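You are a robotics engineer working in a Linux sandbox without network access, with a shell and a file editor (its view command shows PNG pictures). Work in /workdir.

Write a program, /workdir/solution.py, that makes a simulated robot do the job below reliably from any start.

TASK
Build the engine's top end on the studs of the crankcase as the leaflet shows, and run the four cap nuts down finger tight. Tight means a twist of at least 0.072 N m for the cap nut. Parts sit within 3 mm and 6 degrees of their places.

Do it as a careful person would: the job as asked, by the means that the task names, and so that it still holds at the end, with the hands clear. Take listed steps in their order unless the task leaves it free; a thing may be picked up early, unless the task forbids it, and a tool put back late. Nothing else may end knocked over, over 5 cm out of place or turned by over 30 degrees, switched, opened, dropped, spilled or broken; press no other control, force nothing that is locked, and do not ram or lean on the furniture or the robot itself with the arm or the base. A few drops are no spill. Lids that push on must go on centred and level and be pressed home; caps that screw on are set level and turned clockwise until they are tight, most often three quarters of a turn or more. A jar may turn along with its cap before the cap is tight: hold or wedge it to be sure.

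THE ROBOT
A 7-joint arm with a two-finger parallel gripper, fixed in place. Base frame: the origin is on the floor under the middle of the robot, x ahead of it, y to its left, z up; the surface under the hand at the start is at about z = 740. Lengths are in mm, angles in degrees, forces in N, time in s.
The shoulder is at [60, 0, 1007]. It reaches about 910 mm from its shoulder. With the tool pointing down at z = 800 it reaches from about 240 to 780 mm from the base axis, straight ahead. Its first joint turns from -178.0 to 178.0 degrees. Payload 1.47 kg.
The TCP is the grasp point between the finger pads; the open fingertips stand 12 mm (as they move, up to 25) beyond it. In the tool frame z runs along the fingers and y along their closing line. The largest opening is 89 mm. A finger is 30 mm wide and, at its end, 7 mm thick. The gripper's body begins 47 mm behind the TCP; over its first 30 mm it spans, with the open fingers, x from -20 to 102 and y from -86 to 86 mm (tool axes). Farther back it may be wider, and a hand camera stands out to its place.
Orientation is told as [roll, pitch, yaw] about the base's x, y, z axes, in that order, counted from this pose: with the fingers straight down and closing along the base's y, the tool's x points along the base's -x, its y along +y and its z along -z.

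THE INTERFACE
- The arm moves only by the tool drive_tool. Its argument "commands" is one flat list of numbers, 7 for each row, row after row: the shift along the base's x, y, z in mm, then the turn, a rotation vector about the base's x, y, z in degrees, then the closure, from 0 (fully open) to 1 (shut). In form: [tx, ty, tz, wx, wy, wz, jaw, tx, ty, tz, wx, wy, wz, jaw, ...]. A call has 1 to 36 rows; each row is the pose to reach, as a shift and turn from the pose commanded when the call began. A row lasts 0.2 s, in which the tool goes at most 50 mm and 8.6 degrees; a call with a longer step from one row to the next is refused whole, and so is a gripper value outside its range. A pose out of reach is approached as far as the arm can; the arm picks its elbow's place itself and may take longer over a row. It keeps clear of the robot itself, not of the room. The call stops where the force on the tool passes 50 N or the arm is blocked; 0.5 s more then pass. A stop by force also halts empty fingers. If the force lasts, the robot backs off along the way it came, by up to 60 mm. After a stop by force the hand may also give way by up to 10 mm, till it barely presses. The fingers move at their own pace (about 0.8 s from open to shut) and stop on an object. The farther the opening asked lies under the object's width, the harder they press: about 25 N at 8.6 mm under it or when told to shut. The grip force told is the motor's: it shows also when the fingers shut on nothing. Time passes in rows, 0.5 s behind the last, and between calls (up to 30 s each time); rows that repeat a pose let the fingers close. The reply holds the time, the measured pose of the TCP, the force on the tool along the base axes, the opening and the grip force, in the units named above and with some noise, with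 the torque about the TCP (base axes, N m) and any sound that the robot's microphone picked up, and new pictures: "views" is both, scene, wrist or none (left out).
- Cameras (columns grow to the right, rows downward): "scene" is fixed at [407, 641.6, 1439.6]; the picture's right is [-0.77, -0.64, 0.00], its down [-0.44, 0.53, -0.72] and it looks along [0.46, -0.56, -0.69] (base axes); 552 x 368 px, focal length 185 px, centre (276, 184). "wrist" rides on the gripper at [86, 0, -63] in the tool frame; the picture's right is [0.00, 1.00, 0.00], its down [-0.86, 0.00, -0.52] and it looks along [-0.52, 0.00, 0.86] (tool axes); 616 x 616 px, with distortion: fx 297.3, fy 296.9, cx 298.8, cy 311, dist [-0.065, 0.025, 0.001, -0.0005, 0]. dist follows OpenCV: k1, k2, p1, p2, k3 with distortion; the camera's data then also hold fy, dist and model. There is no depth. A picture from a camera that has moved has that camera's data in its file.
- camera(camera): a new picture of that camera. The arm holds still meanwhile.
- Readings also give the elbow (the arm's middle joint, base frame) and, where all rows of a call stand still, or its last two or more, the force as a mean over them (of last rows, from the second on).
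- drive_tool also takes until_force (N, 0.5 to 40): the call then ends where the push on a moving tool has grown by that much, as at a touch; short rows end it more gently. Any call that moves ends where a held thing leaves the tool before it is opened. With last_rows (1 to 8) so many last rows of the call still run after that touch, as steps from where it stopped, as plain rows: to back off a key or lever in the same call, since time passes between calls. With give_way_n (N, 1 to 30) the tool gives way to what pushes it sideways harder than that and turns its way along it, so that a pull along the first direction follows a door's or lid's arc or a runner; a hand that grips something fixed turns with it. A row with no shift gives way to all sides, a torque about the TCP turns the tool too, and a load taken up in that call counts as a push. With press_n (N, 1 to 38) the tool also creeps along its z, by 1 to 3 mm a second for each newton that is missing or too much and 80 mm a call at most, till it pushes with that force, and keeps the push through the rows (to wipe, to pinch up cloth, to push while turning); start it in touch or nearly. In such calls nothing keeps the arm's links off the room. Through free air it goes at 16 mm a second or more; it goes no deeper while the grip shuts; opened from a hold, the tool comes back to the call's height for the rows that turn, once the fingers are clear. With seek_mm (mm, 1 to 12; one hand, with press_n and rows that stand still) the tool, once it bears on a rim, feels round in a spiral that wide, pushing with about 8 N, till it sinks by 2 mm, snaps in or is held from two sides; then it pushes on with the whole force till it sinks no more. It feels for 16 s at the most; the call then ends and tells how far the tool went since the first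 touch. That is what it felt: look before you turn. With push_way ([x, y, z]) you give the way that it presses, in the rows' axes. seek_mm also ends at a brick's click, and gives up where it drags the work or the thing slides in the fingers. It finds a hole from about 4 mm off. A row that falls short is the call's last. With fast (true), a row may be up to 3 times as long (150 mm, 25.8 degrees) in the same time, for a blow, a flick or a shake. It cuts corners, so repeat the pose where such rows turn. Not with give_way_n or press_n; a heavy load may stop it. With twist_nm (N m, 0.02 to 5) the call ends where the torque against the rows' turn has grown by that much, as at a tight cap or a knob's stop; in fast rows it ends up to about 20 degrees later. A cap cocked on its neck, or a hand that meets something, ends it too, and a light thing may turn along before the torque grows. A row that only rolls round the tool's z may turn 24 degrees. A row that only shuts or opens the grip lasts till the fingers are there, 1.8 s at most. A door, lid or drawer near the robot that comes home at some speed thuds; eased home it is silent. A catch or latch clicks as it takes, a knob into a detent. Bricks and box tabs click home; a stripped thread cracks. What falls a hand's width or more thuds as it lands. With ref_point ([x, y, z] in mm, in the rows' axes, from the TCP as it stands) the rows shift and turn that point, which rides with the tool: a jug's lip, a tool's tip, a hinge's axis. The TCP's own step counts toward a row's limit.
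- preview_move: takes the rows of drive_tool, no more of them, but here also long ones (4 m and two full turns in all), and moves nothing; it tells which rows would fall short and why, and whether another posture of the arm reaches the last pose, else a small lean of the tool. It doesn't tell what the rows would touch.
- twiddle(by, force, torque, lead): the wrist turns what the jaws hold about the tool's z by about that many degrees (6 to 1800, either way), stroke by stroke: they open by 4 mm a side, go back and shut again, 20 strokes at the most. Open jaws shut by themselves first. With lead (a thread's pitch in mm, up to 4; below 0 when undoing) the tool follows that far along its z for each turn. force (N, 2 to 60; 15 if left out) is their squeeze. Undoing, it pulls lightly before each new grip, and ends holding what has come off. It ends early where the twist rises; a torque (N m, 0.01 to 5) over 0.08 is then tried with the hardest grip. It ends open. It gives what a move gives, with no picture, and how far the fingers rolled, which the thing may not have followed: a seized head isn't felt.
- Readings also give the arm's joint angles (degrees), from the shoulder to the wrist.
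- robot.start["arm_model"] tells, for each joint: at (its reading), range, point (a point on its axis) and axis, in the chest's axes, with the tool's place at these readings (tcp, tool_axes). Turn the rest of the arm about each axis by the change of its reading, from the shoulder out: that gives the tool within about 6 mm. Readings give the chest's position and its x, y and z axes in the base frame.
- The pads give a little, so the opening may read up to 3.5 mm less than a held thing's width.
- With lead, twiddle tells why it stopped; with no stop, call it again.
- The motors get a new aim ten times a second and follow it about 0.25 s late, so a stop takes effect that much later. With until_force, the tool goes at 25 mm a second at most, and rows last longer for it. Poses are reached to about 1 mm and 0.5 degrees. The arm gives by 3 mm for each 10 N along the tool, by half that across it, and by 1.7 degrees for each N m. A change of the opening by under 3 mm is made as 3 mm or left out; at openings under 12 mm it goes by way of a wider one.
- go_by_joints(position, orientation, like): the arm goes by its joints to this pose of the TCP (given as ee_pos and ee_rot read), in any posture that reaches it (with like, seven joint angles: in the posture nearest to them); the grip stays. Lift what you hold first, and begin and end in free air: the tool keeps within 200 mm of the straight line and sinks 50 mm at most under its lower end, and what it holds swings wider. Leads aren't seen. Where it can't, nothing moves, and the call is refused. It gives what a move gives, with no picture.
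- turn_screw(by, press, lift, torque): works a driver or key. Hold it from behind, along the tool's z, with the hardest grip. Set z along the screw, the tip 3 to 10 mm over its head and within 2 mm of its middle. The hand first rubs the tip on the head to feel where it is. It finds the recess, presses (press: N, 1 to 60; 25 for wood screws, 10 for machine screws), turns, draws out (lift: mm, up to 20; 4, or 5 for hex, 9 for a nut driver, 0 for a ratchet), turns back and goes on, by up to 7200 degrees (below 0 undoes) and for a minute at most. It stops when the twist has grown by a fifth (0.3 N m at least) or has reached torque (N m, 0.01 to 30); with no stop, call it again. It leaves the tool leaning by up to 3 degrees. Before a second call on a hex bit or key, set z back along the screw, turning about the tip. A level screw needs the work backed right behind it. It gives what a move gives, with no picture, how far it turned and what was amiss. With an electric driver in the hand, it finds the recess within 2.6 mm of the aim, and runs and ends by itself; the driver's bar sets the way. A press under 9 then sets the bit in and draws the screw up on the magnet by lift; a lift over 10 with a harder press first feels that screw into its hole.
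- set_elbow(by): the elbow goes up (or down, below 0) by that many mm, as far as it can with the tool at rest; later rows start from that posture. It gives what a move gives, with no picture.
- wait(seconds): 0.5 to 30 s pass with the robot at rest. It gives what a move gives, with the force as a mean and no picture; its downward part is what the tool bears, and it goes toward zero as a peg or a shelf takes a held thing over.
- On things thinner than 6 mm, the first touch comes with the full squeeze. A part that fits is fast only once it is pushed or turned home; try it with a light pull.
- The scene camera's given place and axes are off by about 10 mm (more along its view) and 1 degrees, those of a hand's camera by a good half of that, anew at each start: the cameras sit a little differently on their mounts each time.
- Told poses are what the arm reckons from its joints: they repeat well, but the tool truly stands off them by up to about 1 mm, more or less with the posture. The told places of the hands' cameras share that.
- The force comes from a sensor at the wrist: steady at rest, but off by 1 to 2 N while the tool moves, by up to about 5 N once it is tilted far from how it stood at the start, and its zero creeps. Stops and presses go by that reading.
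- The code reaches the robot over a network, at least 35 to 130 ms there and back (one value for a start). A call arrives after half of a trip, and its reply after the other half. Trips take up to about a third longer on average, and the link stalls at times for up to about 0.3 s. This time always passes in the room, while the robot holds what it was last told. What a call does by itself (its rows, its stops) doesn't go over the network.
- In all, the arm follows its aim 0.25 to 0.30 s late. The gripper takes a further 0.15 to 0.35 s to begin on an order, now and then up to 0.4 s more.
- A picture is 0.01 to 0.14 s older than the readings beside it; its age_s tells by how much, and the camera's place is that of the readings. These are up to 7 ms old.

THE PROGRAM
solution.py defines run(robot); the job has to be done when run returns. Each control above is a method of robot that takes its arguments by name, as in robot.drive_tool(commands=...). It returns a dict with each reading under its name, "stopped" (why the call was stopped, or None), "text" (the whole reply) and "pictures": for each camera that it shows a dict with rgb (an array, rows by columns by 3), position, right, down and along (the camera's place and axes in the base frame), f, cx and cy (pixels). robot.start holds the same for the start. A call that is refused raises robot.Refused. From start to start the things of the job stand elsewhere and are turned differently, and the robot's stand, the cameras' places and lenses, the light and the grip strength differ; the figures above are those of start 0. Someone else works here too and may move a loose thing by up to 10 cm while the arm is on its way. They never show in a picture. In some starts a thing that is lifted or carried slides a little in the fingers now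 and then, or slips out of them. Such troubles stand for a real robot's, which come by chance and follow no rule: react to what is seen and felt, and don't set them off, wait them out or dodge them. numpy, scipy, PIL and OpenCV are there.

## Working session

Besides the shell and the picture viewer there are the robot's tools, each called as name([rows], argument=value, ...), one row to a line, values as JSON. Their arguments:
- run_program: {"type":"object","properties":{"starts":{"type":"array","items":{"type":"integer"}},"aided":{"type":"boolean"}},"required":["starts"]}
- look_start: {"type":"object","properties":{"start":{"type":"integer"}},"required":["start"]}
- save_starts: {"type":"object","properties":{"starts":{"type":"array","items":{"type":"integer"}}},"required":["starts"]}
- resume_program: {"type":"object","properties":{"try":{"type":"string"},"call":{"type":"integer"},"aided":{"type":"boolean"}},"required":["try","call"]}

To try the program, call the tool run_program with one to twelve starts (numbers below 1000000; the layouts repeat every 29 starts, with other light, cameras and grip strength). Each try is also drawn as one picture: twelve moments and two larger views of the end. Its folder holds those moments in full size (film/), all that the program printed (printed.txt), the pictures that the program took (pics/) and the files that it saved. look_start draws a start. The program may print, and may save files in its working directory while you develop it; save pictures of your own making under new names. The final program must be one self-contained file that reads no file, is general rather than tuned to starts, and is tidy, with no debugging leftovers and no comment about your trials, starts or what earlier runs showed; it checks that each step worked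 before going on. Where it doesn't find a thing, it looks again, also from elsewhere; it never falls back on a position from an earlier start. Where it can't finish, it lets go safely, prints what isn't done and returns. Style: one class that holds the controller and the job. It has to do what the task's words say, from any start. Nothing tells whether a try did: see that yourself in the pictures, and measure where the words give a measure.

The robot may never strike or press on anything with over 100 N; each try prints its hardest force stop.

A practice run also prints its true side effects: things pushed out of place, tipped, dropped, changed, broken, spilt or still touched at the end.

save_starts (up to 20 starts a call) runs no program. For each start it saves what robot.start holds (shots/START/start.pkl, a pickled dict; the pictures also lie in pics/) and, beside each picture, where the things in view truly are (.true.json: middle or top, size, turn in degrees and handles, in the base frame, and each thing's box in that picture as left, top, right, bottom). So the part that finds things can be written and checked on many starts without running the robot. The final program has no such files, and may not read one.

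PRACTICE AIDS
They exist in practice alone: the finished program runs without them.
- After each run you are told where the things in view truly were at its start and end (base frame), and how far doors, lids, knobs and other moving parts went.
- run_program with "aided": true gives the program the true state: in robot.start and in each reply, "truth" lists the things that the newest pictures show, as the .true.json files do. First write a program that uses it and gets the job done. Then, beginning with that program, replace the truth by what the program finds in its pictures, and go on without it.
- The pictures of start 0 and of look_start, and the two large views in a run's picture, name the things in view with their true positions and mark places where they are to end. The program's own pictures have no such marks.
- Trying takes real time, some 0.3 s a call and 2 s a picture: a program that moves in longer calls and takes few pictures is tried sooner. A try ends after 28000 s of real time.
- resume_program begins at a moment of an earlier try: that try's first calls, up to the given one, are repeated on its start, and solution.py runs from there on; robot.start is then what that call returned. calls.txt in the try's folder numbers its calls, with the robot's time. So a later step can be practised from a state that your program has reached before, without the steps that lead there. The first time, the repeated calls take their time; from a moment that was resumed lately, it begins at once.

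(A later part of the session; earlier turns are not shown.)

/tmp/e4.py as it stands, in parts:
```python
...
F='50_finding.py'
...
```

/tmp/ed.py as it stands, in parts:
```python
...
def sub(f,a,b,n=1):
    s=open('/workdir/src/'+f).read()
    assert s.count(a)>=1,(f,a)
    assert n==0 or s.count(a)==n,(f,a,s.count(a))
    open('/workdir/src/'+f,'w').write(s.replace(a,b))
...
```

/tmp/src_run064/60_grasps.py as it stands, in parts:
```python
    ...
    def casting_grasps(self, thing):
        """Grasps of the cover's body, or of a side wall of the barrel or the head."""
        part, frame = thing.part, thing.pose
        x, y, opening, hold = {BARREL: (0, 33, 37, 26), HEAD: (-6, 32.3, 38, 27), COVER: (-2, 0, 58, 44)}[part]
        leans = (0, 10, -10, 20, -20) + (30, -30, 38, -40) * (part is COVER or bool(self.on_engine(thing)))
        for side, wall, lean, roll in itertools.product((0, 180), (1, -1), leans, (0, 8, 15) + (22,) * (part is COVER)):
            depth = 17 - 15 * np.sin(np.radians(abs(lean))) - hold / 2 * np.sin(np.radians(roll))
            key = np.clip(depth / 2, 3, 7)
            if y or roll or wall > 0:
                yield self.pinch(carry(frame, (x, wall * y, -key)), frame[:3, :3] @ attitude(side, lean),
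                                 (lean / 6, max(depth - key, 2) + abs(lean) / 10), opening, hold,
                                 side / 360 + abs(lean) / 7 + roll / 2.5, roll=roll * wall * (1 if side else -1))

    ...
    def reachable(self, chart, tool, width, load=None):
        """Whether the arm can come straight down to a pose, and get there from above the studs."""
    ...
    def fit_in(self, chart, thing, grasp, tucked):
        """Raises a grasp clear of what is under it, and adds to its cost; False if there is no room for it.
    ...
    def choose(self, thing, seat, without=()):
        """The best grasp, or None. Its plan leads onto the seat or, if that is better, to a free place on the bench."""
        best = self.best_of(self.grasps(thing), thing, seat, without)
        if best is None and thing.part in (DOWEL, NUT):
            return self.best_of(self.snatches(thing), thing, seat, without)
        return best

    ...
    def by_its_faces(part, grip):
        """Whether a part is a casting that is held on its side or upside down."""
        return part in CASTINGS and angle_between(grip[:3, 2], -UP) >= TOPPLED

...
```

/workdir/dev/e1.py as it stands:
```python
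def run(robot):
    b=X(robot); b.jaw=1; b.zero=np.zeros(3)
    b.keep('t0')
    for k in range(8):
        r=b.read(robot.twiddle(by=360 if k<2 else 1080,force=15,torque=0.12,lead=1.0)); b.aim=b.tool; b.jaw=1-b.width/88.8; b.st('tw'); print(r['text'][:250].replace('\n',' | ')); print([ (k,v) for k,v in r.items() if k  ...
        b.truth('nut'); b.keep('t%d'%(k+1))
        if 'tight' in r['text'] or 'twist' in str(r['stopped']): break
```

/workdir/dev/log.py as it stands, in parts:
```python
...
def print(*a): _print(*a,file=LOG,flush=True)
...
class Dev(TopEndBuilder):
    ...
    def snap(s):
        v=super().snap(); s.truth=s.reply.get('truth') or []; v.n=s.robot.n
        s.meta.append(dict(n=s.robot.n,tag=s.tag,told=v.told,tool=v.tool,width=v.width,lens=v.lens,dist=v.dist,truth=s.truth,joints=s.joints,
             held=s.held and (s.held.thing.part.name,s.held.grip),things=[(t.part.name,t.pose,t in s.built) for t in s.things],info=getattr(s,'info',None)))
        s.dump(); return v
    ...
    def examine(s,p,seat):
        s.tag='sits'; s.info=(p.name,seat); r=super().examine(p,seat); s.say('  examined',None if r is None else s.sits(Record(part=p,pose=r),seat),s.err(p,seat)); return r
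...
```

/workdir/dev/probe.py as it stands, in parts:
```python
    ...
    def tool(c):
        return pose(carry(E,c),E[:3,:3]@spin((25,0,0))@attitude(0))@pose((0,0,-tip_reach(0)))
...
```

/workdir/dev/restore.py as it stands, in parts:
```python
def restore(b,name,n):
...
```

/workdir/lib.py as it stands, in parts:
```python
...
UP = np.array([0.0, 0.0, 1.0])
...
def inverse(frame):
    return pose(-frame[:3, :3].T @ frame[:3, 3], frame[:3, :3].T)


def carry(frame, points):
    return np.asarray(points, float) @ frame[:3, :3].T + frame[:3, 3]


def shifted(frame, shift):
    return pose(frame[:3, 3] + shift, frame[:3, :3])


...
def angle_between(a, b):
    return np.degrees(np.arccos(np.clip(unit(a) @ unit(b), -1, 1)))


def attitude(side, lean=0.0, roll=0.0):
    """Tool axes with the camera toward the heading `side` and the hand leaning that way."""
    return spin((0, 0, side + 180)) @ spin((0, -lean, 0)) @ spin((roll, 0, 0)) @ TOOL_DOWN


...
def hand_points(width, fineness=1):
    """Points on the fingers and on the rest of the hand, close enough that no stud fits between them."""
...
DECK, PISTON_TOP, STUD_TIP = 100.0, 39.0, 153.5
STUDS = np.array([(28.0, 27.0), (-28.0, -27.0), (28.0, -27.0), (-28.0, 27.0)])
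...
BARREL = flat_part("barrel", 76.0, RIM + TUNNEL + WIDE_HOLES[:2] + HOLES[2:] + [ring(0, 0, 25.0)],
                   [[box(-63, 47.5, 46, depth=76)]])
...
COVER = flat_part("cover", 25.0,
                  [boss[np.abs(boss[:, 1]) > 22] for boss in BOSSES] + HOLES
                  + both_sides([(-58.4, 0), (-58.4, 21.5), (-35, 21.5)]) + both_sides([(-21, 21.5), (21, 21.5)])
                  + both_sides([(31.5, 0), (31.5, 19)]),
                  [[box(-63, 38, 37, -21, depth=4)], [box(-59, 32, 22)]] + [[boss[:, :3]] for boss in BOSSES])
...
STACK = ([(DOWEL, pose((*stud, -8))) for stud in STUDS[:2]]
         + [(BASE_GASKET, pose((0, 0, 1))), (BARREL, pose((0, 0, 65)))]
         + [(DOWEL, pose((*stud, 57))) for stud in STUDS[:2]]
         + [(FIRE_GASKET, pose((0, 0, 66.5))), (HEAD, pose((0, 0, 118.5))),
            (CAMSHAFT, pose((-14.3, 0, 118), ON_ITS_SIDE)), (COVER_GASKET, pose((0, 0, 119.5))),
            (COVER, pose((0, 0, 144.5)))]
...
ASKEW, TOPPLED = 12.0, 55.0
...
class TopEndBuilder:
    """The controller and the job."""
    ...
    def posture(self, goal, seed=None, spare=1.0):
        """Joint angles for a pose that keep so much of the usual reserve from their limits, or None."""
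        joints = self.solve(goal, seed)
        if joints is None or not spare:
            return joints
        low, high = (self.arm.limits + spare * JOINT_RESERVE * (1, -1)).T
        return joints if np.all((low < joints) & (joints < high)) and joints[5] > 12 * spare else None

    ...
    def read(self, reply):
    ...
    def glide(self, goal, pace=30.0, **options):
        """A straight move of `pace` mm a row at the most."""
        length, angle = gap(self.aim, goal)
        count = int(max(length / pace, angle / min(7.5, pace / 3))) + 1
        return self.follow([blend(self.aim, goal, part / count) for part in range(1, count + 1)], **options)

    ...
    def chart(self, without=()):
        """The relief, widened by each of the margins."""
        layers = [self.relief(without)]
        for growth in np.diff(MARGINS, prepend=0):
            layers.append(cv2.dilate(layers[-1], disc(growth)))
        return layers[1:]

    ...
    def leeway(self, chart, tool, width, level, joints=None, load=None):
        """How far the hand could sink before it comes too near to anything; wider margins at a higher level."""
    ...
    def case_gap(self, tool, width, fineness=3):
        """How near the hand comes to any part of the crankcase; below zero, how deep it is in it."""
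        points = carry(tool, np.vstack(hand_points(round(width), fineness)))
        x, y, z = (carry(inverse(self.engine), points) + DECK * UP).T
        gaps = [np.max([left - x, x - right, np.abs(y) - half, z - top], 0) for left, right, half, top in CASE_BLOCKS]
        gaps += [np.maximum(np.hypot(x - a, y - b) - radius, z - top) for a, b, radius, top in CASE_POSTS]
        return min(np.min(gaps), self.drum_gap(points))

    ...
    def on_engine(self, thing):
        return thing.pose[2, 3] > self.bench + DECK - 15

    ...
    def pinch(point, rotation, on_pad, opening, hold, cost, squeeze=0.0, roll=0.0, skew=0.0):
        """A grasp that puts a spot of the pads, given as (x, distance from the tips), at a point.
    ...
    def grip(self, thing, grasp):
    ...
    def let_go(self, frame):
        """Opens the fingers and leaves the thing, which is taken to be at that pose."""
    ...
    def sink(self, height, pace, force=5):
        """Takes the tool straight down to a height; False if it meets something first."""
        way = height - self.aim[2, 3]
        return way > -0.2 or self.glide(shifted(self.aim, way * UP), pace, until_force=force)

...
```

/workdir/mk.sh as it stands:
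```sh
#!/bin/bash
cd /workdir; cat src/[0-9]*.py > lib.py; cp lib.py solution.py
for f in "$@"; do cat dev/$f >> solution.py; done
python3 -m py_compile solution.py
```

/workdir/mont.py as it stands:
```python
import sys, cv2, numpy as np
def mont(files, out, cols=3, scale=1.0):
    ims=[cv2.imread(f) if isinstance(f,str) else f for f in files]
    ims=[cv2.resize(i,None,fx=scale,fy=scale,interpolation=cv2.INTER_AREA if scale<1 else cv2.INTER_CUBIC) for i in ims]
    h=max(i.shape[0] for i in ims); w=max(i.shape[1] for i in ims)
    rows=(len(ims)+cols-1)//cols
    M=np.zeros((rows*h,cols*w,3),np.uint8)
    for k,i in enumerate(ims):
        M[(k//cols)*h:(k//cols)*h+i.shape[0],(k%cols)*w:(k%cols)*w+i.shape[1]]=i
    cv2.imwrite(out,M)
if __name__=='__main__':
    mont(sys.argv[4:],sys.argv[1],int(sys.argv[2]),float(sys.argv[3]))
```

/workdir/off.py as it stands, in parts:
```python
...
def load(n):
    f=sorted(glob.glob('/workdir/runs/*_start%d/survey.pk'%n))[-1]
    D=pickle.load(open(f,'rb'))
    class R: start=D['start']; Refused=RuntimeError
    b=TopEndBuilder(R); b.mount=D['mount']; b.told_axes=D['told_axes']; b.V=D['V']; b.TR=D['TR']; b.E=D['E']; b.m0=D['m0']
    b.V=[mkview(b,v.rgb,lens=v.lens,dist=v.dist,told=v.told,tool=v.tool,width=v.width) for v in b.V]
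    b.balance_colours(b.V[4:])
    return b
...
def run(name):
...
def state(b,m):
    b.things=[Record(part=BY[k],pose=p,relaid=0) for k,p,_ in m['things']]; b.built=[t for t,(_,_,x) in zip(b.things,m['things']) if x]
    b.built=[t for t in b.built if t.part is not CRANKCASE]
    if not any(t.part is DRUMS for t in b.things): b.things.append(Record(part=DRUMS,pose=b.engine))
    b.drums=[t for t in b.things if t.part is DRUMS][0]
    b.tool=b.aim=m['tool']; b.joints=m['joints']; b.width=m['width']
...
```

```bash
cd /workdir && python3 - <<'E'
import sys; sys.path.insert(0,'/tmp')
from ed import *
sub('60_grasps.py','''        leans = (0, 10, -10, 20, -20) + (30, -30, 38, -40) * (part is COVER or bool(self.on_engine(thing)))
''','''        fitted = bool(self.on_engine(thing))
        leans = (0, 10, -10, 20, -20) + (30, -30, 38, -40) * (part is COVER or fitted) + (45, -47, 51, -54) * fitted
''')
E
./mk.sh log.py; cat > /tmp/n6.py <<'E'
import sys; sys.path.insert(0,'/workdir')
from off import *
for d in sorted(glob.glob('runs/06[024]_*')):
    M=pickle.load(open(d+'/meta.pk','rb'))
    class R: start=M['start']; Refused=RuntimeError
    b=TopEndBuilder(R); b.area,b.engine=M['area'],M['engine']; b.ground,b.bench_top=pickle.load(open(d+'/ground.pk','rb'))
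    L=[m for m in M['meta'] if m['tag']=='sits' and m['info'][0]=='barrel']
    if not L: continue
    state(b,L[0]); t=[t for t in b.things if t.part is BARREL][0]; seat=b.engine@STACK[3][1]; out=[]
    for up in (3,5,12,25):
        t.pose=shifted(seat,up*UP); chart=b.chart([t])
        G=[g for g in b.casting_grasps(t) if g.exact and b.fit_in(chart,t,g,False)]
        G=[g for g in G if all(b.reachable(chart,shifted(g.tool,-drop*UP),g.opening) for drop in (0,min(up,6)))]
        g=min(G,key=lambda g:g.cost,default=None)
        c=b.choose(t,seat)
        out.append('%d:%d %s %s'%(up,len(G),g and '%.0f'%np.degrees(np.arcsin(-g.tool[2,0])),c and '%.0f%s'%(np.degrees(np.arcsin(-c.tool[2,0])),'s' if c.seats else 'P')))
    print(d[5:],out,flush=True)
E
timeout 500 python3 /tmp/n6.py
```

```text
060_start203 ['3:0 None None', '5:0 None None', '12:0 None None', '25:0 None -54s']
060_start205 ['3:0 None None', '5:0 None None', '12:0 None None', '25:0 None -54s']
060_start207 ['3:0 None None', '5:0 None None', '12:0 None None', '25:0 None -54s']
060_start208 ['3:0 None None', '5:0 None None', '12:0 None None', '25:0 None -54s']
060_start209 ['3:0 None None', '5:0 None None', '12:0 None None', '25:0 None -54s']
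060_start210 ['3:0 None None', '5:0 None None', '12:0 None None', '25:0 None -54s']
060_start211 ['3:0 None None', '5:0 None None', '12:0 None None', '25:0 None -54s']
060_start213 ['3:0 None None', '5:0 None None', '12:0 None None', '25:0 None -54s']
060_start215 ['3:0 None None', '5:0 None None', '12:0 None None', '25:0 None -54s']
060_start217 ['3:0 None None', '5:0 None None', '12:0 None None', '25:0 None -54s']
060_start219 ['3:0 None None', '5:0 None None', '12:0 None None', '25:0 None -54s']
062_start233 ['3:0 None None', '5:0 None None', '12:0 None None', '25:0 None -54s']
062_start235 ['3:0 None None', '5:0 None None', '12:0 None None', '25:0 None -54s']Traceback (most recent call last):
  File "/tmp/n6.py", line 9, in <module>
    state(b,L[0]); t=[t for t in b.things if t.part is BARREL][0]; seat=b.engine@STACK[3][1]; out=[]
                     ~~~~~~~~~~~~~~~~~~~~~~~~~~~~~~~~~~~~~~~~~^^^
IndexError: list index out of range
```

```bash
cd /workdir && cat > /tmp/n7.py <<'E'
import sys; sys.path.insert(0,'/workdir')
from off import *
b=run('064_start270')
L=[m for m in b.M if m['tag']=='sits' and m['info'][0]=='barrel']
seat=b.engine@STACK[3][1]; state(b,L[0])
t=[t for t in b.things if t.part is BARREL][0]; t.pose=F=shifted(seat,5*UP)
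def studgap(T,w):
    out=[]
    for P in hand_points(w,3):
        x,y,z=carry(inverse(b.engine)@T,P).T
        out.append(min(np.maximum(np.hypot(x-a,y-c)-3,z-STUD_TIP).min() for a,c in STUDS))
    return out
for lean,x0,wy in itertools.product((38,45,50,55,60,-45,-55,-60),(0,4),(33,35)):
    depth=17-15*np.sin(np.radians(abs(lean))); key=np.clip(depth/2,3,7)
    g=b.pinch(carry(F,(x0*np.sign(lean),wy,-key)),F[:3,:3]@attitude(0,lean),(lean/6,max(depth-key,2)+abs(lean)/10),37,26,0)
    print(lean,x0,wy,np.round(studgap(g.tool,37),1),np.round(studgap(g.tool,26),1),'case %.1f'%b.case_gap(g.tool,37),'play %.1f %.1f'%tuple(b.leeway(b.chart([t]),g.tool,w,0) for w in (37,26)),b.posture(g.tool) is not None)
E
python3 /tmp/n7.py
```

```text
38 0 33 [-1.4 -2.7] [ 3.6 -2.7] case -2.7 play -42.4 -34.1 True
38 0 35 [ 0.5 -2.9] [ 2.3 -2.9] case -2.9 play -34.1 -34.1 True
38 4 33 [ 0.  -2.6] [ 4.  -2.6] case -2.6 play -39.9 -31.3 True
38 4 35 [ 1.9 -2.8] [ 2.  -2.8] case -2.8 play -31.3 -31.3 True
45 0 33 [ 0.6 -2.7] [ 4.  -2.7] case -2.7 play -35.9 -30.7 True
45 0 35 [ 2.5 -3. ] [ 2. -3.] case -3.0 play -30.7 -30.7 True
45 4 33 [ 1.9 -1.1] [ 4.  -1.1] case -1.1 play -27.6 -27.6 True
45 4 35 [ 3.8 -1.1] [ 2.  -1.1] case -1.1 play -27.6 -27.6 True
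50 0 33 [1.8 0.1] [4.  0.1] case 0.1 play -26.0 -26.0 True
50 0 35 [3.7 0.1] [2.  0.1] case 0.1 play -29.4 -29.4 True
50 4 33 [3.  4.1] [4.  4.1] case 3.0 play 18.5 18.1 True
50 4 35 [4.9 4.1] [2.  4.1] case 4.1 play 18.5 18.1 True
55 0 33 [2.7 5. ] [4. 5.] case 2.7 play 19.3 18.9 True
55 0 35 [4.7 5. ] [2. 5.] case 4.7 play 19.3 18.9 True
55 4 33 [4.9 9. ] [4. 9.] case 4.9 play 19.3 18.9 True
55 4 35 [6.4 9. ] [2. 9.] case 6.4 play 19.3 18.9 True
60 0 33 [4.  9.3] [4.  9.3] case 4.0 play 20.0 19.7 True
60 0 35 [5.6 9.3] [2.  9.3] case 5.6 play 20.0 19.7 True
60 4 33 [ 7.  13.3] [ 4.  13.3] case 7.0 play 20.0 19.7 True
60 4 35 [ 7.5 13.3] [ 2.  13.3] case 7.5 play 20.0 19.7 True
-45 0 33 [ 0.6 -2.7] [ 4.  -2.7] case -2.7 play -41.7 -30.6 True
-45 0 35 [ 2.5 -2.9] [ 2.  -2.9] case -2.9 play -30.6 -30.6 True
-45 4 33 [ 1.9 -2.7] [ 4.  -2.7] case -2.7 play -27.5 -27.5 True
-45 4 35 [ 3.8 -2.9] [ 2.  -2.9] case -2.9 play -27.5 -27.5 True
-55 0 33 [ 2.7 -0.2] [ 4.  -0.2] case -0.2 play -24.5 -24.5 True
-55 0 35 [ 4.7 -0.2] [ 2.  -0.2] case -0.2 play -24.5 -24.5 True
-55 4 33 [4.9 3.8] [4.  3.8] case 3.8 play 19.3 18.9 True
-55 4 35 [6.4 3.8] [2.  3.8] case 3.8 play 19.3 18.9 True
-60 0 33 [4.  4.8] [4.  4.8] case 4.0 play 20.0 19.7 True
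-60 0 35 [5.6 4.8] [2.  4.8] case 4.8 play 20.0 19.7 True
-60 4 33 [7.  8.8] [4.  8.8] case 7.0 play 20.0 19.7 True
-60 4 35 [7.5 8.8] [2.  8.8] case 7.5 play 20.0 19.7 True
```

```bash
cd /workdir && sed -i 's/(45, -47, 51, -54) \* fitted/(46, -48, 55, 60, -60) * fitted/' src/60_grasps.py && cat > dev/x2.py <<'E'
def run(robot):
    cv2.setNumThreads(1)
    b=Dev(robot); restore(b,'064_start270',296)
    seat=b.engine@STACK[3][1]
    t=next(t for t in b.things if t.part is BARREL)
    F=t.pose=b.examine(BARREL,seat)
    try:
        chart=b.chart([t])
        G=[g for g in b.casting_grasps(t) if g.exact and b.fit_in(chart,t,g,False) and b.reachable(chart,g.tool,g.opening) and b.reachable(chart,shifted(g.tool,-6*UP),g.opening)]
        g=min(G,key=lambda g:g.cost); print('grasp',len(G),g.cost,carry(inverse(seat),g.tool[:3,3]),angle_between(g.tool[:3,2],-UP))
        b.grip(t,g); print('w',b.width,b.force)
        z=b.aim[2,3]
        for k in range(4):
            b.glide(shifted(b.aim,2*UP),1); print('up',b.tool[2,3]-z,b.force,b.width)
        b.snap()
        r=b.sink(z-5.5,1,8); print('down',r,b.tool[2,3]-z,b.force,b.width)
        b.let_go(seat)
        b.examine(BARREL,seat)
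    except Exception: print(traceback.format_exc())
E
./mk.sh log.py restore.py x2.py; sed -i 's/t=\[t for t in b.things if t.part is BARREL\]\[0\]; seat/t=Record(part=BARREL,relaid=0); b.things=[x for x in b.things if x.part is not BARREL]+[t]; seat/' /tmp/n6.py; (timeout 560 python3 /tmp/n6.py > /tmp/n6.out 2>&1 &)
```

```text
(no output)
```

resume_program(try="064_start270", call=296)

```text
start 270: the program ran to its end; ended at 645 s after 35 calls; force stops 0; side effects: none; picture: runs/066_start270/film.png
truly, at the start (base frame, mm): new cylinder barrel middle [467.0, 164.0, 778.0], turned -134.0 degrees; new cylinder head middle [525.0, 410.0, 766.0], turned -41.0 degrees; finned cam cover middle [628.0, 323.0, 752.0], turned 24.0 degrees; base gasket middle [53.0, 549.0, 753.0], turned -45.0 degrees; fire ring gasket middle [132.0, 629.0, 753.0], turned -45.0 degrees; cover gasket middle [211.0, 709.0, 753.0], turned -45.0 degrees; hollow dowel middle [440.0, 359.0, 748.0], turned 71.0 degrees; hollow dowel middle [208.0, 538.0, 748.0], turned 47.0 degrees; hollow dowel middle [528.0, 279.0, 748.0], turned -167.0 degrees; new camshaft middle [339.0, 224.0, 755.0], turned -164.0 degrees; cap nut middle [208.0, 471.0, 748.0], turned -13.0 degrees
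truly, at the end (base frame, mm): new cylinder barrel middle [334.0, 487.0, 872.0], turned -45.0 degrees; new cylinder head middle [525.0, 410.0, 766.0], turned -41.0 degrees; finned cam cover middle [628.0, 323.0, 752.0], turned 24.0 degrees; base gasket middle [331.0, 490.0, 841.0], turned -45.0 degrees; fire ring gasket middle [132.0, 629.0, 753.0], turned -45.0 degrees; cover gasket middle [211.0, 709.0, 753.0], turned -45.0 degrees; new camshaft middle [339.0, 224.0, 755.0], turned -164.0 degrees; cap nut middle [325.0, 610.0, 748.0], turned -23.0 degrees; cap nut middle [208.0, 471.0, 748.0], turned -13.0 degrees; dowel block middle [228.0, 380.0, 749.0], turned -45.0 degrees; gasket rest middle [132.0, 629.0, 746.0], turned -45.0 degrees
```

```bash
cd /workdir && cut -c1-200 runs/066*/log.txt; cut -c1-200 runs/066*/moves.txt | grep "^[0-9]" | tail -24; cat /tmp/n6.out
```

```text
 602   fitted 0.89 [-0.7 -1.   4.6] tilt 1.5
 602   examined False 
grasp 8 9.77142857142857 [-10.4  31.8  18.9] 61.19758330861494
w 23.6 [ 3.1 -0.6  1.6]
up 1.4059445662653616 [ 4.2  0.4 -1. ] 23.2
up 1.605944566265407 [ 4.5  0.9 -4.5] 23.2
up 1.7059445662654298 [ 5.1  1.3 -6.3] 22.8
up 2.20594456626543 [ 5.9  2.7 -9.5] 22.8
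      #24 drive z926.1 F[3.7, 0.6, 0.5] w22.8 stopped in row 13: the force on the tool changed by as much as was asked; the commanded pose now lies on the row's line, as far along as the tool got {"jo
down False 2.20594456626543 [3.7 0.6 0.5] 22.8
 645   fitted 0.91 [-0.7 -1.1  4.9] tilt 1.5
 645   examined False 
12 drive_tool 1 {} t 608.4 [354.8, 510.5, 1024.1] [-1.9, 61.2, 133.4] F [0.7, -0.5, -0.1] w 38.4 0.1 q [86.6, 51.3, -14.7, 49.1, -42.8, 110.6, 114.9]
13 drive_tool 3 {'until_force': 7} t 612.0 [354.8, 511.1, 949.1] [-1.9, 61.2, 133.3] F [0.5, -0.4, 0.4] w 38.4 0.1 q [86.3, 52.9, -13.4, 57.4, -41.0, 104.0, 122.5]
14 drive_tool 1 {} t 612.8 [354.9, 511.1, 949.3] [-1.9, 61.2, 133.3] F [0.59, -0.43, 0.27] w 38.4 0.2 q [86.3, 52.9, -13.4, 57.4, -41.0, 103.9, 122.5]
15 drive_tool 6 {'until_force': 6} t 614.6 [354.6, 511.1, 924.3] [-1.9, 61.2, 133.3] F [0.5, -0.2, 0.3] w 38.4 0.1 q [86.1, 54.2, -13.1, 58.7, -40.5, 102.1, 124.5]
16 drive_tool 1 {} t 615.4 [354.6, 511.0, 924.3] [-1.9, 61.2, 133.3] F [0.52, -0.35, 0.18] w 38.4 0.0 q [86.1, 54.1, -13.1, 58.8, -40.5, 102.0, 124.6]
17 drive_tool 1 {} t 616.8 [356.0, 511.3, 925.1] [-1.6, 61.0, 134.4] F [1.56, -0.58, 0.69] w 23.6 27.5 q [86.1, 53.4, -13.0, 59.9, -40.9, 101.2, 124.3]
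18 drive_tool 2 {} t 617.8 [356.0, 511.3, 925.1] [-1.6, 61.0, 134.4] F [3.07, -0.64, 1.56] w 23.6 28.1 q [86.1, 53.4, -13.0, 59.9, -40.8, 101.2, 124.3]
19 drive_tool 3 {} t 619.0 [356.1, 511.3, 925.3] [-1.5, 61.0, 134.5] F [4.2, 0.4, -1.0] w 23.2 27.2 q [86.1, 53.4, -13.0, 59.9, -40.9, 101.2, 124.2]
20 drive_tool 3 {} t 620.2 [356.3, 511.3, 925.5] [-1.5, 61.0, 134.5] F [4.5, 0.9, -4.5] w 23.2 27.8 q [86.1, 53.4, -13.0, 59.9, -40.9, 101.2, 124.2]
21 drive_tool 3 {} t 621.4 [356.3, 511.4, 925.6] [-1.4, 61.0, 134.6] F [5.1, 1.3, -6.3] w 22.8 28.1 q [86.1, 53.4, -13.0, 59.9, -40.9, 101.2, 124.1]
22 drive_tool 3 {} t 622.5 [356.1, 511.5, 926.1] [-1.3, 60.9, 134.6] F [5.9, 2.7, -9.5] w 22.8 28.0 q [86.1, 53.4, -13.0, 59.7, -40.8, 101.4, 124.0]
23 drive_tool 1 {'views': 'wrist'} t 623.4 [356.1, 511.5, 926.2] [-1.3, 60.9, 134.6] F [5.94, 2.53, -9.41] w 22.8 28.5 q [86.1, 53.4, -13.0, 59.7, -40.8, 101.4, 124.0]
24 drive_tool 14 {'until_force': 8} t 626.5 [356.1, 511.5, 926.1] [-1.6, 61.1, 134.1] F [3.7, 0.6, 0.5] w 22.8 28.0 q [86.1, 53.7, -13.1, 59.3, -40.7, 101.6, 124.1]
25 drive_tool 1 {} t 627.7 [354.8, 511.1, 925.9] [-1.6, 61.0, 133.6] F [1.84, -0.03, 0.32] w 35.2 0.1 q [86.1, 54.1, -13.1, 58.6, -40.4, 102.2, 124.2]
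26 drive_tool 2 {} t 628.7 [354.8, 511.2, 925.9] [-1.6, 61.1, 133.6] F [0.65, -0.33, 0.17] w 35.2 0.1 q [86.1, 54.1, -13.1, 58.6, -40.4, 102.2, 124.2]
27 drive_tool 13 {'until_force': 20} t 632.0 [316.9, 547.3, 954.6] [-1.6, 61.1, 133.6] F [0.7, -0.5, 0.1] w 35.2 0.1 q [86.9, 72.2, -15.3, 22.5, -39.4, 118.4, 113.7]
28 drive_tool 4 {} t 633.7 [314.0, 542.0, 980.2] [-1.7, 61.0, 133.6] F [0.6, -0.4, 0.1] w 35.2 0.0 q [88.9, 65.7, -17.8, 30.7, -37.7, 116.7, 114.0]
29 drive_tool 4 {} t 635.3 [304.1, 520.9, 1079.2] [-1.4, 61.0, 133.9] F [0.4, 0.1, -0.1] w 35.2 0.1 q [89.9, 61.2, -21.1, 24.1, -40.4, 124.2, 104.1]
30 drive_tool 10 {} t 637.9 [367.6, 453.8, 1077.6] [0.7, 1.4, 133.8] F [0.6, -0.1, -0.1] w 35.2 0.1 q [60.5, 15.6, -5.0, 79.0, 0.1, 86.5, 101.9]
31 drive_tool 1 {} t 639.5 [368.5, 453.3, 1052.5] [0.5, 1.4, 133.7] F [0.8, 0.1, -0.2] w 35.2 0.1 q [60.4, 14.8, -4.9, 84.2, 0.0, 81.8, 102.0]
32 drive_tool 1 {'views': 'wrist'} t 640.2 [368.4, 453.4, 1052.5] [0.5, 1.4, 133.7] F [0.66, 0.01, -0.15] w 35.2 0.0 q [60.4, 14.8, -4.9, 84.2, 0.0, 81.8, 102.0]
33 drive_tool 10 {} t 643.1 [257.0, 506.0, 1074.4] [-0.8, 61.3, 162.8] F [0.3, -0.6, 0.0] w 35.2 0.0 q [90.0, 19.8, 2.1, 90.0, -57.5, 95.8, 116.6]
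34 drive_tool 4 {} t 644.5 [256.5, 506.5, 974.5] [-0.9, 61.3, 162.7] F [0.3, -0.5, 0.1] w 35.2 0.0 q [88.8, 25.1, 2.5, 97.2, -57.8, 88.5, 127.0]
35 drive_tool 1 {'views': 'wrist'} t 645.3 [256.8, 506.4, 974.3] [-0.8, 61.2, 162.8] F [0.51, -0.33, 0.14] w 35.2 0.0 q [88.8, 25.1, 2.5, 97.3, -57.8, 88.4, 126.9]
060_start203 ['3:12 60 55s', '5:12 60 55s', '12:12 60 55s', '25:12 60 55s']
060_start205 ['3:12 60 55s', '5:12 60 55s', '12:12 60 55s', '25:12 60 55s']
060_start207 ['3:12 60 55s', '5:12 60 55s', '12:12 60 55s', '25:12 60 55s']
060_start208 ['3:6 60 55s', '5:6 60 55s', '12:6 60 55s', '25:6 60 55s']
060_start209 ['3:7 60 55s', '5:7 60 55s', '12:7 60 55s', '25:7 60 55s']
060_start210 ['3:12 60 55s', '5:12 60 55s', '12:12 60 55s', '25:12 60 55s']
060_start211 ['3:12 60 55s', '5:12 60 55s', '12:12 60 55s', '25:12 60 55s']
060_start213 ['3:12 60 55s', '5:12 60 55s', '12:12 60 55s', '25:12 60 55s']
060_start215 ['3:6 60 55s', '5:6 60 55s', '12:6 60 55s', '25:6 60 55s']
060_start217 ['3:6 60 55s', '5:6 60 55s', '12:6 60 55s', '25:6 60 55s']
060_start219 ['3:12 60 55s', '5:12 60 55s', '12:12 60 55s', '25:12 60 55s']
062_start233 ['3:12 60 55s', '5:12 60 55s', '12:12 60 55s', '25:12 60 55s']
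062_start235 ['3:12 60 55s', '5:12 60 55s', '12:12 60 55s', '25:12 60 55s']
062_start241 ['3:12 60 55s', '5:12 60 55s', '12:12 60 55s', '25:12 60 55s']
062_start243 ['3:12 60 55s', '5:12 60 55s', '12:12 60 55s', '25:12 60 55s']
062_start245 ['3:12 60 55s', '5:12 60 55s', '12:12 60 55s', '25:12 60 55s']
062_start247 ['3:12 60 55s', '5:12 60 55s', '12:12 60 55s', '25:12 60 55s']
062_start250 ['3:6 60 55s', '5:6 60 55s', '12:6 60 55s', '25:6 60 55s']
062_start251 ['3:9 60 55s', '5:9 60 55s', '12:9 60 55s', '25:9 60 55s']
062_start253 ['3:12 60 55s', '5:12 60 55s', '12:12 60 55s', '25:12 60 55s']
062_start258 ['3:12 60 55s', '5:12 60 55s', '12:12 60 55s', '25:12 60 55s']
062_start259 ['3:12 60 55s', '5:12 60 55s', '12:12 60 55s', '25:12 60 55s']
064_start270 ['3:12 60 55s', '5:12 60 55s', '12:12 60 55s', '25:12 60 55s']
064_start273 ['3:6 60 55s', '5:6 60 55s', '12:6 60 55s', '25:6 60 55s']
064_start277 ['3:12 60 55s', '5:12 60 55s', '12:12 60 55s', '25:12 60 55s']
064_start278 ['3:8 60 55s', '5:9 60 55s', '12:9 60 55s', '25:9 60 55s']
064_start279 ['3:6 60 55s', '5:6 60 55s', '12:6 60 55s', '25:6 60 55s']
064_start281 ['3:12 60 None', '5:12 60 None', '12:12 60 None', '25:12 60 None']
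064_start283 ['3:12 60 55s', '5:12 60 55s', '12:12 60 55s', '25:12 60 55s']
064_start284 ['3:7 60 55s', '5:7 60 55s', '12:7 60 55s', '25:7 60 55s']
064_start285 ['3:12 60 55s', '5:12 60 55s', '12:12 60 55s', '25:12 60 55s']
064_start286 ['3:12 60 55s', '5:12 60 55s', '12:12 60 55s', '25:12 60 55s']
064_start287 ['3:12 60 55s', '5:12 60 55s', '12:12 60 55s', '25:12 60 55s']
064_start289 ['3:12 60 55s', '5:12 60 55s', '12:11 60 55s', '25:12 60 55s']
```

```bash
cd /workdir && python3 - <<'E'
import sys; sys.path.insert(0,'/tmp')
from ed import *
sub('60_grasps.py',"angle_between(grip[:3, 2], -UP) >= TOPPLED","angle_between(grip[:3, 2], -UP) > 75")
s=open('/workdir/dev/x2.py').read()
s=s.replace("for k in range(4):\n            b.glide(shifted(b.aim,2*UP),1)","for k in range(8):\n            b.glide(shifted(b.aim,3*UP),1)").replace("r=b.sink(z-5.5,1,8)","r=b.sink(z-5.5,1,12)")
open('/workdir/dev/x2.py','w').write(s)
E
./mk.sh log.py restore.py x2.py
```

```text
(no output)
```

resume_program(try="064_start270", call=296)

```text
start 270: the program ran to its end; ended at 630 s after 26 calls; force stops 0; side effects: top barrel is still touched; picture: runs/067_start270/film.png
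truly, at the start (base frame, mm): new cylinder barrel middle [467.0, 164.0, 778.0], turned -134.0 degrees; new cylinder head middle [525.0, 410.0, 766.0], turned -41.0 degrees; finned cam cover middle [628.0, 323.0, 752.0], turned 24.0 degrees; base gasket middle [53.0, 549.0, 753.0], turned -45.0 degrees; fire ring gasket middle [132.0, 629.0, 753.0], turned -45.0 degrees; cover gasket middle [211.0, 709.0, 753.0], turned -45.0 degrees; hollow dowel middle [440.0, 359.0, 748.0], turned 71.0 degrees; hollow dowel middle [208.0, 538.0, 748.0], turned 47.0 degrees; hollow dowel middle [528.0, 279.0, 748.0], turned -167.0 degrees; new camshaft middle [339.0, 224.0, 755.0], turned -164.0 degrees; cap nut middle [208.0, 471.0, 748.0], turned -13.0 degrees
truly, at the end (base frame, mm): new cylinder barrel middle [334.0, 487.0, 880.0], turned -45.0 degrees; new cylinder head middle [525.0, 410.0, 766.0], turned -41.0 degrees; finned cam cover middle [628.0, 323.0, 752.0], turned 24.0 degrees; cover gasket middle [211.0, 709.0, 753.0], turned -45.0 degrees; hollow dowel middle [440.0, 359.0, 748.0], turned 71.0 degrees; new camshaft middle [339.0, 224.0, 755.0], turned -164.0 degrees; dowel block middle [228.0, 380.0, 749.0], turned -45.0 degrees; gasket rest middle [132.0, 629.0, 746.0], turned -45.0 degrees; top end leaflet middle [743.0, 539.0, 873.0], turned -45.0 degrees
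```

```bash
cd /workdir && cut -c1-200 runs/067*/log.txt; cut -c1-200 runs/067*/moves.txt | grep "^[0-9]" | sed -n 17,33p
```

```text
 602   fitted 0.89 [-0.7 -1.   5.1] tilt 1.6
 602   examined False 
grasp 8 9.77142857142857 [-10.5  31.7  19.4] 61.21398290594795
w 23.2 [ 3.1 -0.8  1.6]
up 1.3907200575584966 [ 4.5  0.7 -2.6] 22.8
up 1.3907200575584966 [ 5.2  1.5 -6.3] 22.8
up 1.9907200575585193 [  6.3   3.1 -10.8] 22.3
up 4.990720057558519 [  6.6   3.5 -10.9] 22.1
up 6.390720057558497 [  7.4   4.9 -14.5] 22.1
up 10.090720057558542 [  8.8   7.4 -14. ] 21.1
Traceback (most recent call last):
  File "solution.py", line 2506, in run
    b.glide(shifted(b.aim,3*UP),1); print('up',b.tool[2,3]-z,b.force,b.width)
    ~~~~~~~^^^^^^^^^^^^^^^^^^^^^^^
  File "solution.py", line 525, in glide
    return self.follow([blend(self.aim, goal, part / count) for part in range(1, count + 1)], **options)
           ~~~~~~~~~~~^^^^^^^^^^^^^^^^^^^^^^^^^^^^^^^^^^^^^^^^^^^^^^^^^^^^^^^^^^^^^^^^^^^^^^^^^^^^^^^^^^
  File "solution.py", line 516, in follow
    self.check_hold()
    ~~~~~~~~~~~~~~~^^
  File "solution.py", line 547, in check_hold
    raise Mishap(f"the {self.strayed.name} has left the fingers")
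<run_path>.Mishap: the barrel has left the fingers

17 drive_tool 1 {} t 617.9 [354.9, 511.2, 924.6] [-2.0, 61.3, 133.2] F [0.6, -0.36, 0.22] w 38.4 0.1 q [85.5, 54.2, -12.0, 58.6, -41.3, 102.5, 124.9]
18 drive_tool 1 {} t 619.3 [355.9, 511.3, 925.4] [-1.7, 61.1, 134.3] F [1.56, -0.78, 0.77] w 23.2 28.1 q [85.5, 53.4, -11.9, 59.7, -41.6, 101.6, 124.6]
19 drive_tool 2 {} t 620.3 [356.0, 511.3, 925.4] [-1.7, 61.1, 134.3] F [3.15, -0.81, 1.58] w 23.2 28.0 q [85.5, 53.4, -11.9, 59.7, -41.6, 101.6, 124.6]
20 drive_tool 4 {} t 621.7 [356.2, 511.3, 925.8] [-1.7, 61.1, 134.2] F [4.5, 0.7, -2.6] w 22.8 27.6 q [85.5, 53.4, -11.9, 59.7, -41.7, 101.6, 124.6]
21 drive_tool 4 {} t 623.1 [356.2, 511.3, 925.8] [-1.5, 61.1, 134.4] F [5.2, 1.5, -6.3] w 22.8 27.9 q [85.5, 53.4, -11.9, 59.7, -41.6, 101.7, 124.5]
22 drive_tool 4 {} t 624.5 [356.2, 511.5, 926.4] [-1.4, 61.0, 134.4] F [6.3, 3.1, -10.8] w 22.3 28.1 q [85.5, 53.4, -11.9, 59.4, -41.5, 101.8, 124.3]
23 drive_tool 4 {} t 625.8 [356.4, 511.8, 929.4] [-1.5, 60.9, 134.2] F [6.6, 3.5, -10.9] w 22.1 28.3 q [85.5, 53.4, -11.9, 58.9, -41.5, 102.2, 124.1]
24 drive_tool 4 {} t 627.2 [356.2, 511.7, 930.8] [-1.3, 60.9, 134.2] F [7.4, 4.9, -14.5] w 22.1 28.6 q [85.4, 53.5, -12.0, 58.6, -41.4, 102.5, 123.9]
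25 drive_tool 4 {} t 628.6 [356.4, 512.1, 934.5] [-1.7, 60.9, 133.8] F [8.8, 7.4, -14.0] w 21.1 27.5 q [85.5, 53.4, -12.1, 58.2, -41.4, 102.8, 123.7]
26 drive_tool 4 {} t 630.0 [356.1, 512.7, 937.9] [-1.9, 60.9, 133.6] F [8.7, 8.1, -13.4] w 20.8 28.2 q [85.5, 53.2, -12.1, 58.1, -41.5, 103.0, 123.6]
```

```bash
cd /workdir && cat > dev/x2.py <<'E'
def run(robot):
    cv2.setNumThreads(1)
    b=Dev(robot); restore(b,'064_start270',296)
    seat=b.engine@STACK[3][1]
    t=next(t for t in b.things if t.part is BARREL)
    F=t.pose=b.examine(BARREL,seat)
    for k in range(8):
      try:
        chart=b.chart([t]); F=t.pose
        G=[b.pinch(carry(F,(0,wall*33.5,-3)),F[:3,:3]@attitude(side,lean),(10*np.sign(lean),12),37,24,0) for side,wall,lean in itertools.product((0,180),(1,-1),(60,-60,57,63))]
        G=[g for g in G if b.fit_in(chart,t,g,False) and b.reachable(chart,g.tool,g.opening)]
        g=min(G,key=lambda g:g.cost); print('grasp',len(G),g.cost,carry(inverse(seat),g.tool[:3,3]),angle_between(g.tool[:3,2],-UP))
        b.grip(t,g); print('w',b.width,b.force)
        z=b.aim[2,3]
        b.glide(shifted(b.aim,(seat[2,3]+22-F[2,3])*UP),2,until_force=22); print('up',b.tool[2,3]-z,b.force,b.width)
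        b.let_go(seat)
        t.pose=b.examine(BARREL,seat)
      except Exception: print(traceback.format_exc()); break
E
./mk.sh log.py restore.py x2.py
```

```text
(no output)
```

resume_program(try="064_start270", call=296)

```text
start 270: the program ran to its end; ended at 939 s after 208 calls; force stops 0; side effects: none; picture: runs/068_start270/film.png
truly, at the start (base frame, mm): new cylinder barrel middle [467.0, 164.0, 778.0], turned -134.0 degrees; new cylinder head middle [525.0, 410.0, 766.0], turned -41.0 degrees; finned cam cover middle [628.0, 323.0, 752.0], turned 24.0 degrees; base gasket middle [53.0, 549.0, 753.0], turned -45.0 degrees; fire ring gasket middle [132.0, 629.0, 753.0], turned -45.0 degrees; cover gasket middle [211.0, 709.0, 753.0], turned -45.0 degrees; hollow dowel middle [440.0, 359.0, 748.0], turned 71.0 degrees; hollow dowel middle [208.0, 538.0, 748.0], turned 47.0 degrees; hollow dowel middle [528.0, 279.0, 748.0], turned -167.0 degrees; new camshaft middle [339.0, 224.0, 755.0], turned -164.0 degrees; cap nut middle [208.0, 471.0, 748.0], turned -13.0 degrees
truly, at the end (base frame, mm): new cylinder barrel middle [333.0, 487.0, 867.0], turned -45.0 degrees; new cylinder head middle [525.0, 410.0, 766.0], turned -41.0 degrees; finned cam cover middle [628.0, 323.0, 752.0], turned 24.0 degrees; fire ring gasket middle [132.0, 629.0, 753.0], turned -45.0 degrees; cover gasket middle [211.0, 709.0, 753.0], turned -45.0 degrees; new camshaft middle [339.0, 224.0, 755.0], turned -164.0 degrees; cap nut middle [325.0, 610.0, 748.0], turned -23.0 degrees; cap nut middle [143.0, 451.0, 760.0], turned 121.0 degrees; cap nut middle [208.0, 471.0, 748.0], turned -13.0 degrees; cap nut middle [90.0, 473.0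, 748.0], turned 165.0 degrees; dowel block middle [228.0, 380.0, 749.0], turned -45.0 degrees; top end leaflet middle [743.0, 539.0, 873.0], turned -45.0 degrees; piston ring box middle [640.0, 180.0, 748.0], turned -41.0 degrees; gasket rest middle [132.0, 629.0, 746.0], turned -45.0 degrees; chain link box middle [707.0, 247.0, 748.0], turned -51.0 degrees
```

```bash
cd /workdir && cut -c1-200 runs/068*/log.txt; sed -n '/== head/,/== camshaft/p' runs/064_start283/log.txt | cut -c1-190
```

```text
 602   fitted 0.90 [-0.7 -1.2  4.9] tilt 1.6
 602   examined False 
grasp 9 3.0 [-7.  32.1 17.4] 61.17590635082142
w 24.8 [ 0.6 -0.3  0.2]
up 15.359854088375869 [-0.3 -0.1 -9.7] 24.8
 642   fitted 0.91 [-0.2 -0.3  0.2] tilt 0.1
 642   examined True 
grasp 12 3.0 [ 5.7 33.2 12.2] 59.95360304269487
w 24.8 [ 0.3 -0.2 -0.1]
up 20.66246447732169 [-0.2 -3.1 -7.9] 24.4
 684   fitted 0.91 [-0.5 -0.4  0.4] tilt 0.2
 684   examined True 
grasp 10 3.0 [  5.5 -33.9  12.4] 59.8879553865501
w 24.8 [ 0.7  0.  -0.1]
up 19.497888021592416 [ 2.4 -0.5 -9. ] 24.4
 728   fitted 0.91 [ 0.4 -0.1  0.1] tilt 0.3
 728   examined True 
grasp 9 3.0 [-5.4 33.5 12.1] 60.23596544239281
w 24.8 [ 0.2 -1.   0.1]
up 19.9625283477651 [-2.7  0.  -8.9] 24.4
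 769   fitted 0.91 [ 0.1 -0.4  0.1] tilt 0.1
 769   examined True 
grasp 10 3.0 [ -6.1 -33.9  12.1] 59.94329184689759
w 24.8 [ 0.3 -1.3  0.5]
up 19.671057164395393 [-0.8  1.7 -8.9] 24.4
 809   fitted 0.91 [-0.1  0.3  0. ] tilt 0.2
 809   examined True 
grasp 10 7.0 [ 5.7 33.8 12.3] 60.02792212815672
w 24.8 [-1.  -0.2  0.8]
up 19.948646665740057 [-0.6 -3.5 -8.6] 24.4
 850   fitted 0.92 [ 0.6 -0.3  0.3] tilt 0.2
 850   examined True 
grasp 9 7.0 [  6.9 -33.8  12.4] 59.807274222871676
w 24.8 [ 0.5  0.1 -0.2]
up 20.2517300222637 [ 1.6 -0.3 -8.6] 24.4
 896   fitted 0.91 [ 0.6 -0.2  0.2] tilt 0.1
 896   examined True 
grasp 9 7.0 [-5.4 33.4 12.3] 60.09995281698375
w 24.8 [ 0.5 -1.7 -0.1]
up 20.164418504930154 [-1.6  0.9 -9.6] 24.4
 939   fitted 0.91 [-0.5 -0.5  0.1] tilt 0.1
 939   examined True 
 836 == head #439 real 1023
 847   locate head [315, -6, 52] r560 moved 0.2 
 847   take head lean 0 roll 0 open 38 cost 0.5 seat 
 860   confirm 0.96 [-0.3 -0.2  0.3] 
      #461 drive z925.6 F[-0.1, -0.1, -0.2] w0.0 stopped in row 3: the held thing left the tool; the commanded pose is now the measured one {"joints allow a turn about the tool's z of": [110
the head has left the fingers; trying again
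 918   TOPPLED head 0.923 [-0.   0.3  0.9] 
 918 stock bk0.94 rk0.78 cr0.87 hd0.92 ct0.95 ct0.64 ct0.91 ct0.89 ct0.86 ct0.88
 953   TOPPLED head 0.905 [0.  0.3 0.9] 
 953   locate head [345, 49, 64] r622 moved 0.4 
 953   take head lean -0 roll -19 open 38 cost 0.5 seat TUCKED
 967   confirm 0.98 [-0.1 -0.3 -0. ] 
the head does not come free; trying again
1048 stock hd0.92 bk0.98 rk0.80 cr0.83 ct0.94 ct0.58 ct0.90 ct0.89 ct0.88 ct0.88
1048   take head lean 0 roll -19 open 38 cost 0.5 seat TUCKED
the fingers did not get the head; trying again
1136   TOPPLED head 0.921 [0.  0.3 0.9] 
1136 stock bk0.97 rk0.76 cr0.88 hd0.92 ct0.94 ct0.57 ct0.90 ct0.89 ct0.90 ct0.88
1171   TOPPLED head 0.912 [0.  0.3 0.9] 
1171   locate head [337, 51, 65] r622 moved 0.7 
1171   take head lean -0 roll -20 open 38 cost 0.5 seat TUCKED
1185   confirm 0.97 [-0.2 -0.   0.3] 
the head does not come free; trying again
1263 stock hd0.92 bk0.97 rk0.65 cr0.94 ct0.93 ct0.53 ct0.91 ct0.89 ct0.90 ct0.89
1263   take head lean 0 roll -19 open 38 cost 0.5 seat TUCKED
the fingers did not get the head; trying again
1356   TOPPLED head 0.923 [0.  0.3 1. ] 
1356 stock bk0.91 rk0.80 cr0.92 hd0.92 ct0.94 ct0.60 ct0.90 ct0.90 ct0.90 ct0.87
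1392   TOPPLED head 0.909 [0.  0.3 1. ] 
1392   locate head [345, 47, 63] r621 moved 0.3 
1392   take head lean -0 roll -17 open 38 cost 4.5 seat TUCKED
1408   confirm 0.96 [-0.2 -0.3  0.1] 
the head does not come free; trying again
1469 stock hd0.92 bk0.98 rk0.84 cr0.88 ct0.94 ct0.55 ct0.90 ct0.87 ct0.90 ct0.87
1469   take head lean -0 roll -18 open 38 cost 4.5 seat TUCKED
the fingers did not get the head; trying again
1562   TOPPLED head 0.923 [0.  0.3 0.9] 
1562 stock bk0.96 rk0.71 cr0.89 hd0.92 ct0.94 ct0.58 ct0.90 ct0.89 ct0.90 ct0.64
1597   TOPPLED head 0.920 [0.  0.3 0.9] 
1597   locate head [331, 56, 64] r625 moved 0.4 
1597   take head lean -0 roll -19 open 38 cost 0.5 seat TUCKED
1610   confirm 0.97 [-0.2 -0.3  0.2] 
      #814 drive z846.9 F[-0.6, -0.4, -0.8] w0.0 stopped in row 7: the held thing left the tool; the commanded pose is now the measured one {"joints allow a turn about the tool's z of": [200
the head has left the fingers; trying again
1679   TOPPLED head 0.928 [-0.   0.3  0.9] 
1679 stock bk0.98 rk0.86 cr0.91 hd0.93 ct0.93 ct0.63 ct0.90 ct0.89 ct0.88 ct0.82
1718   TOPPLED head 0.918 [0.  0.3 0.9] 
1718   locate head [327, 61, 64] r628 moved 0.7 
1718   take head lean -0 roll -19 open 38 cost 0.5 seat TUCKED
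1733   confirm 0.98 [-0.3 -0.1 -0.1] 
the head does not come free; trying again
1799 stock hd0.93 bk0.96 rk0.74 cr0.97 ct0.94 ct0.90 ct0.90 ct0.87 ct0.86
1827 stock hd0.93 bk0.94 rk0.73 cr0.96 ct0.94 ct0.55 ct0.90 ct0.90 ct0.88 ct0.87
1827   take head lean -0 roll -18 open 38 cost 0.5 seat TUCKED
the fingers did not get the head; trying again
1926 stock bk0.96 rk0.77 hd0.53 cr0.93 ct0.92 ct0.52 ct0.89 ct0.89 ct0.89 ct0.88
1975   TOPPLED head 0.914 [0.  0.3 1. ] 
1975   locate head [339, 58, 63] r629 moved 9.4 
1975   take head lean 10 roll -16 open 38 cost 1.9 seat TUCKED
1988   confirm 0.95 [-0.2 -0.1  0. ] 
2001   held w26.8
2008   inspect [-0.3 -0.2  2.5] [-0.4 -0.2  0. ] 
      #998 drive z971.8 F[-0.1, 0.3, -7.9] w26.8 stopped in row 6: the force on the tool changed by as much as was asked; the commanded pose now lies on the row's line, as far along as the t
2023   lowered to +5.3 [-0.1  0.3 -7.9]
2035   fitted 0.89 [-0.  -0.1  0.1] tilt 0.2
2035   examined True 
2035 == camshaft #1007 real 2088
```

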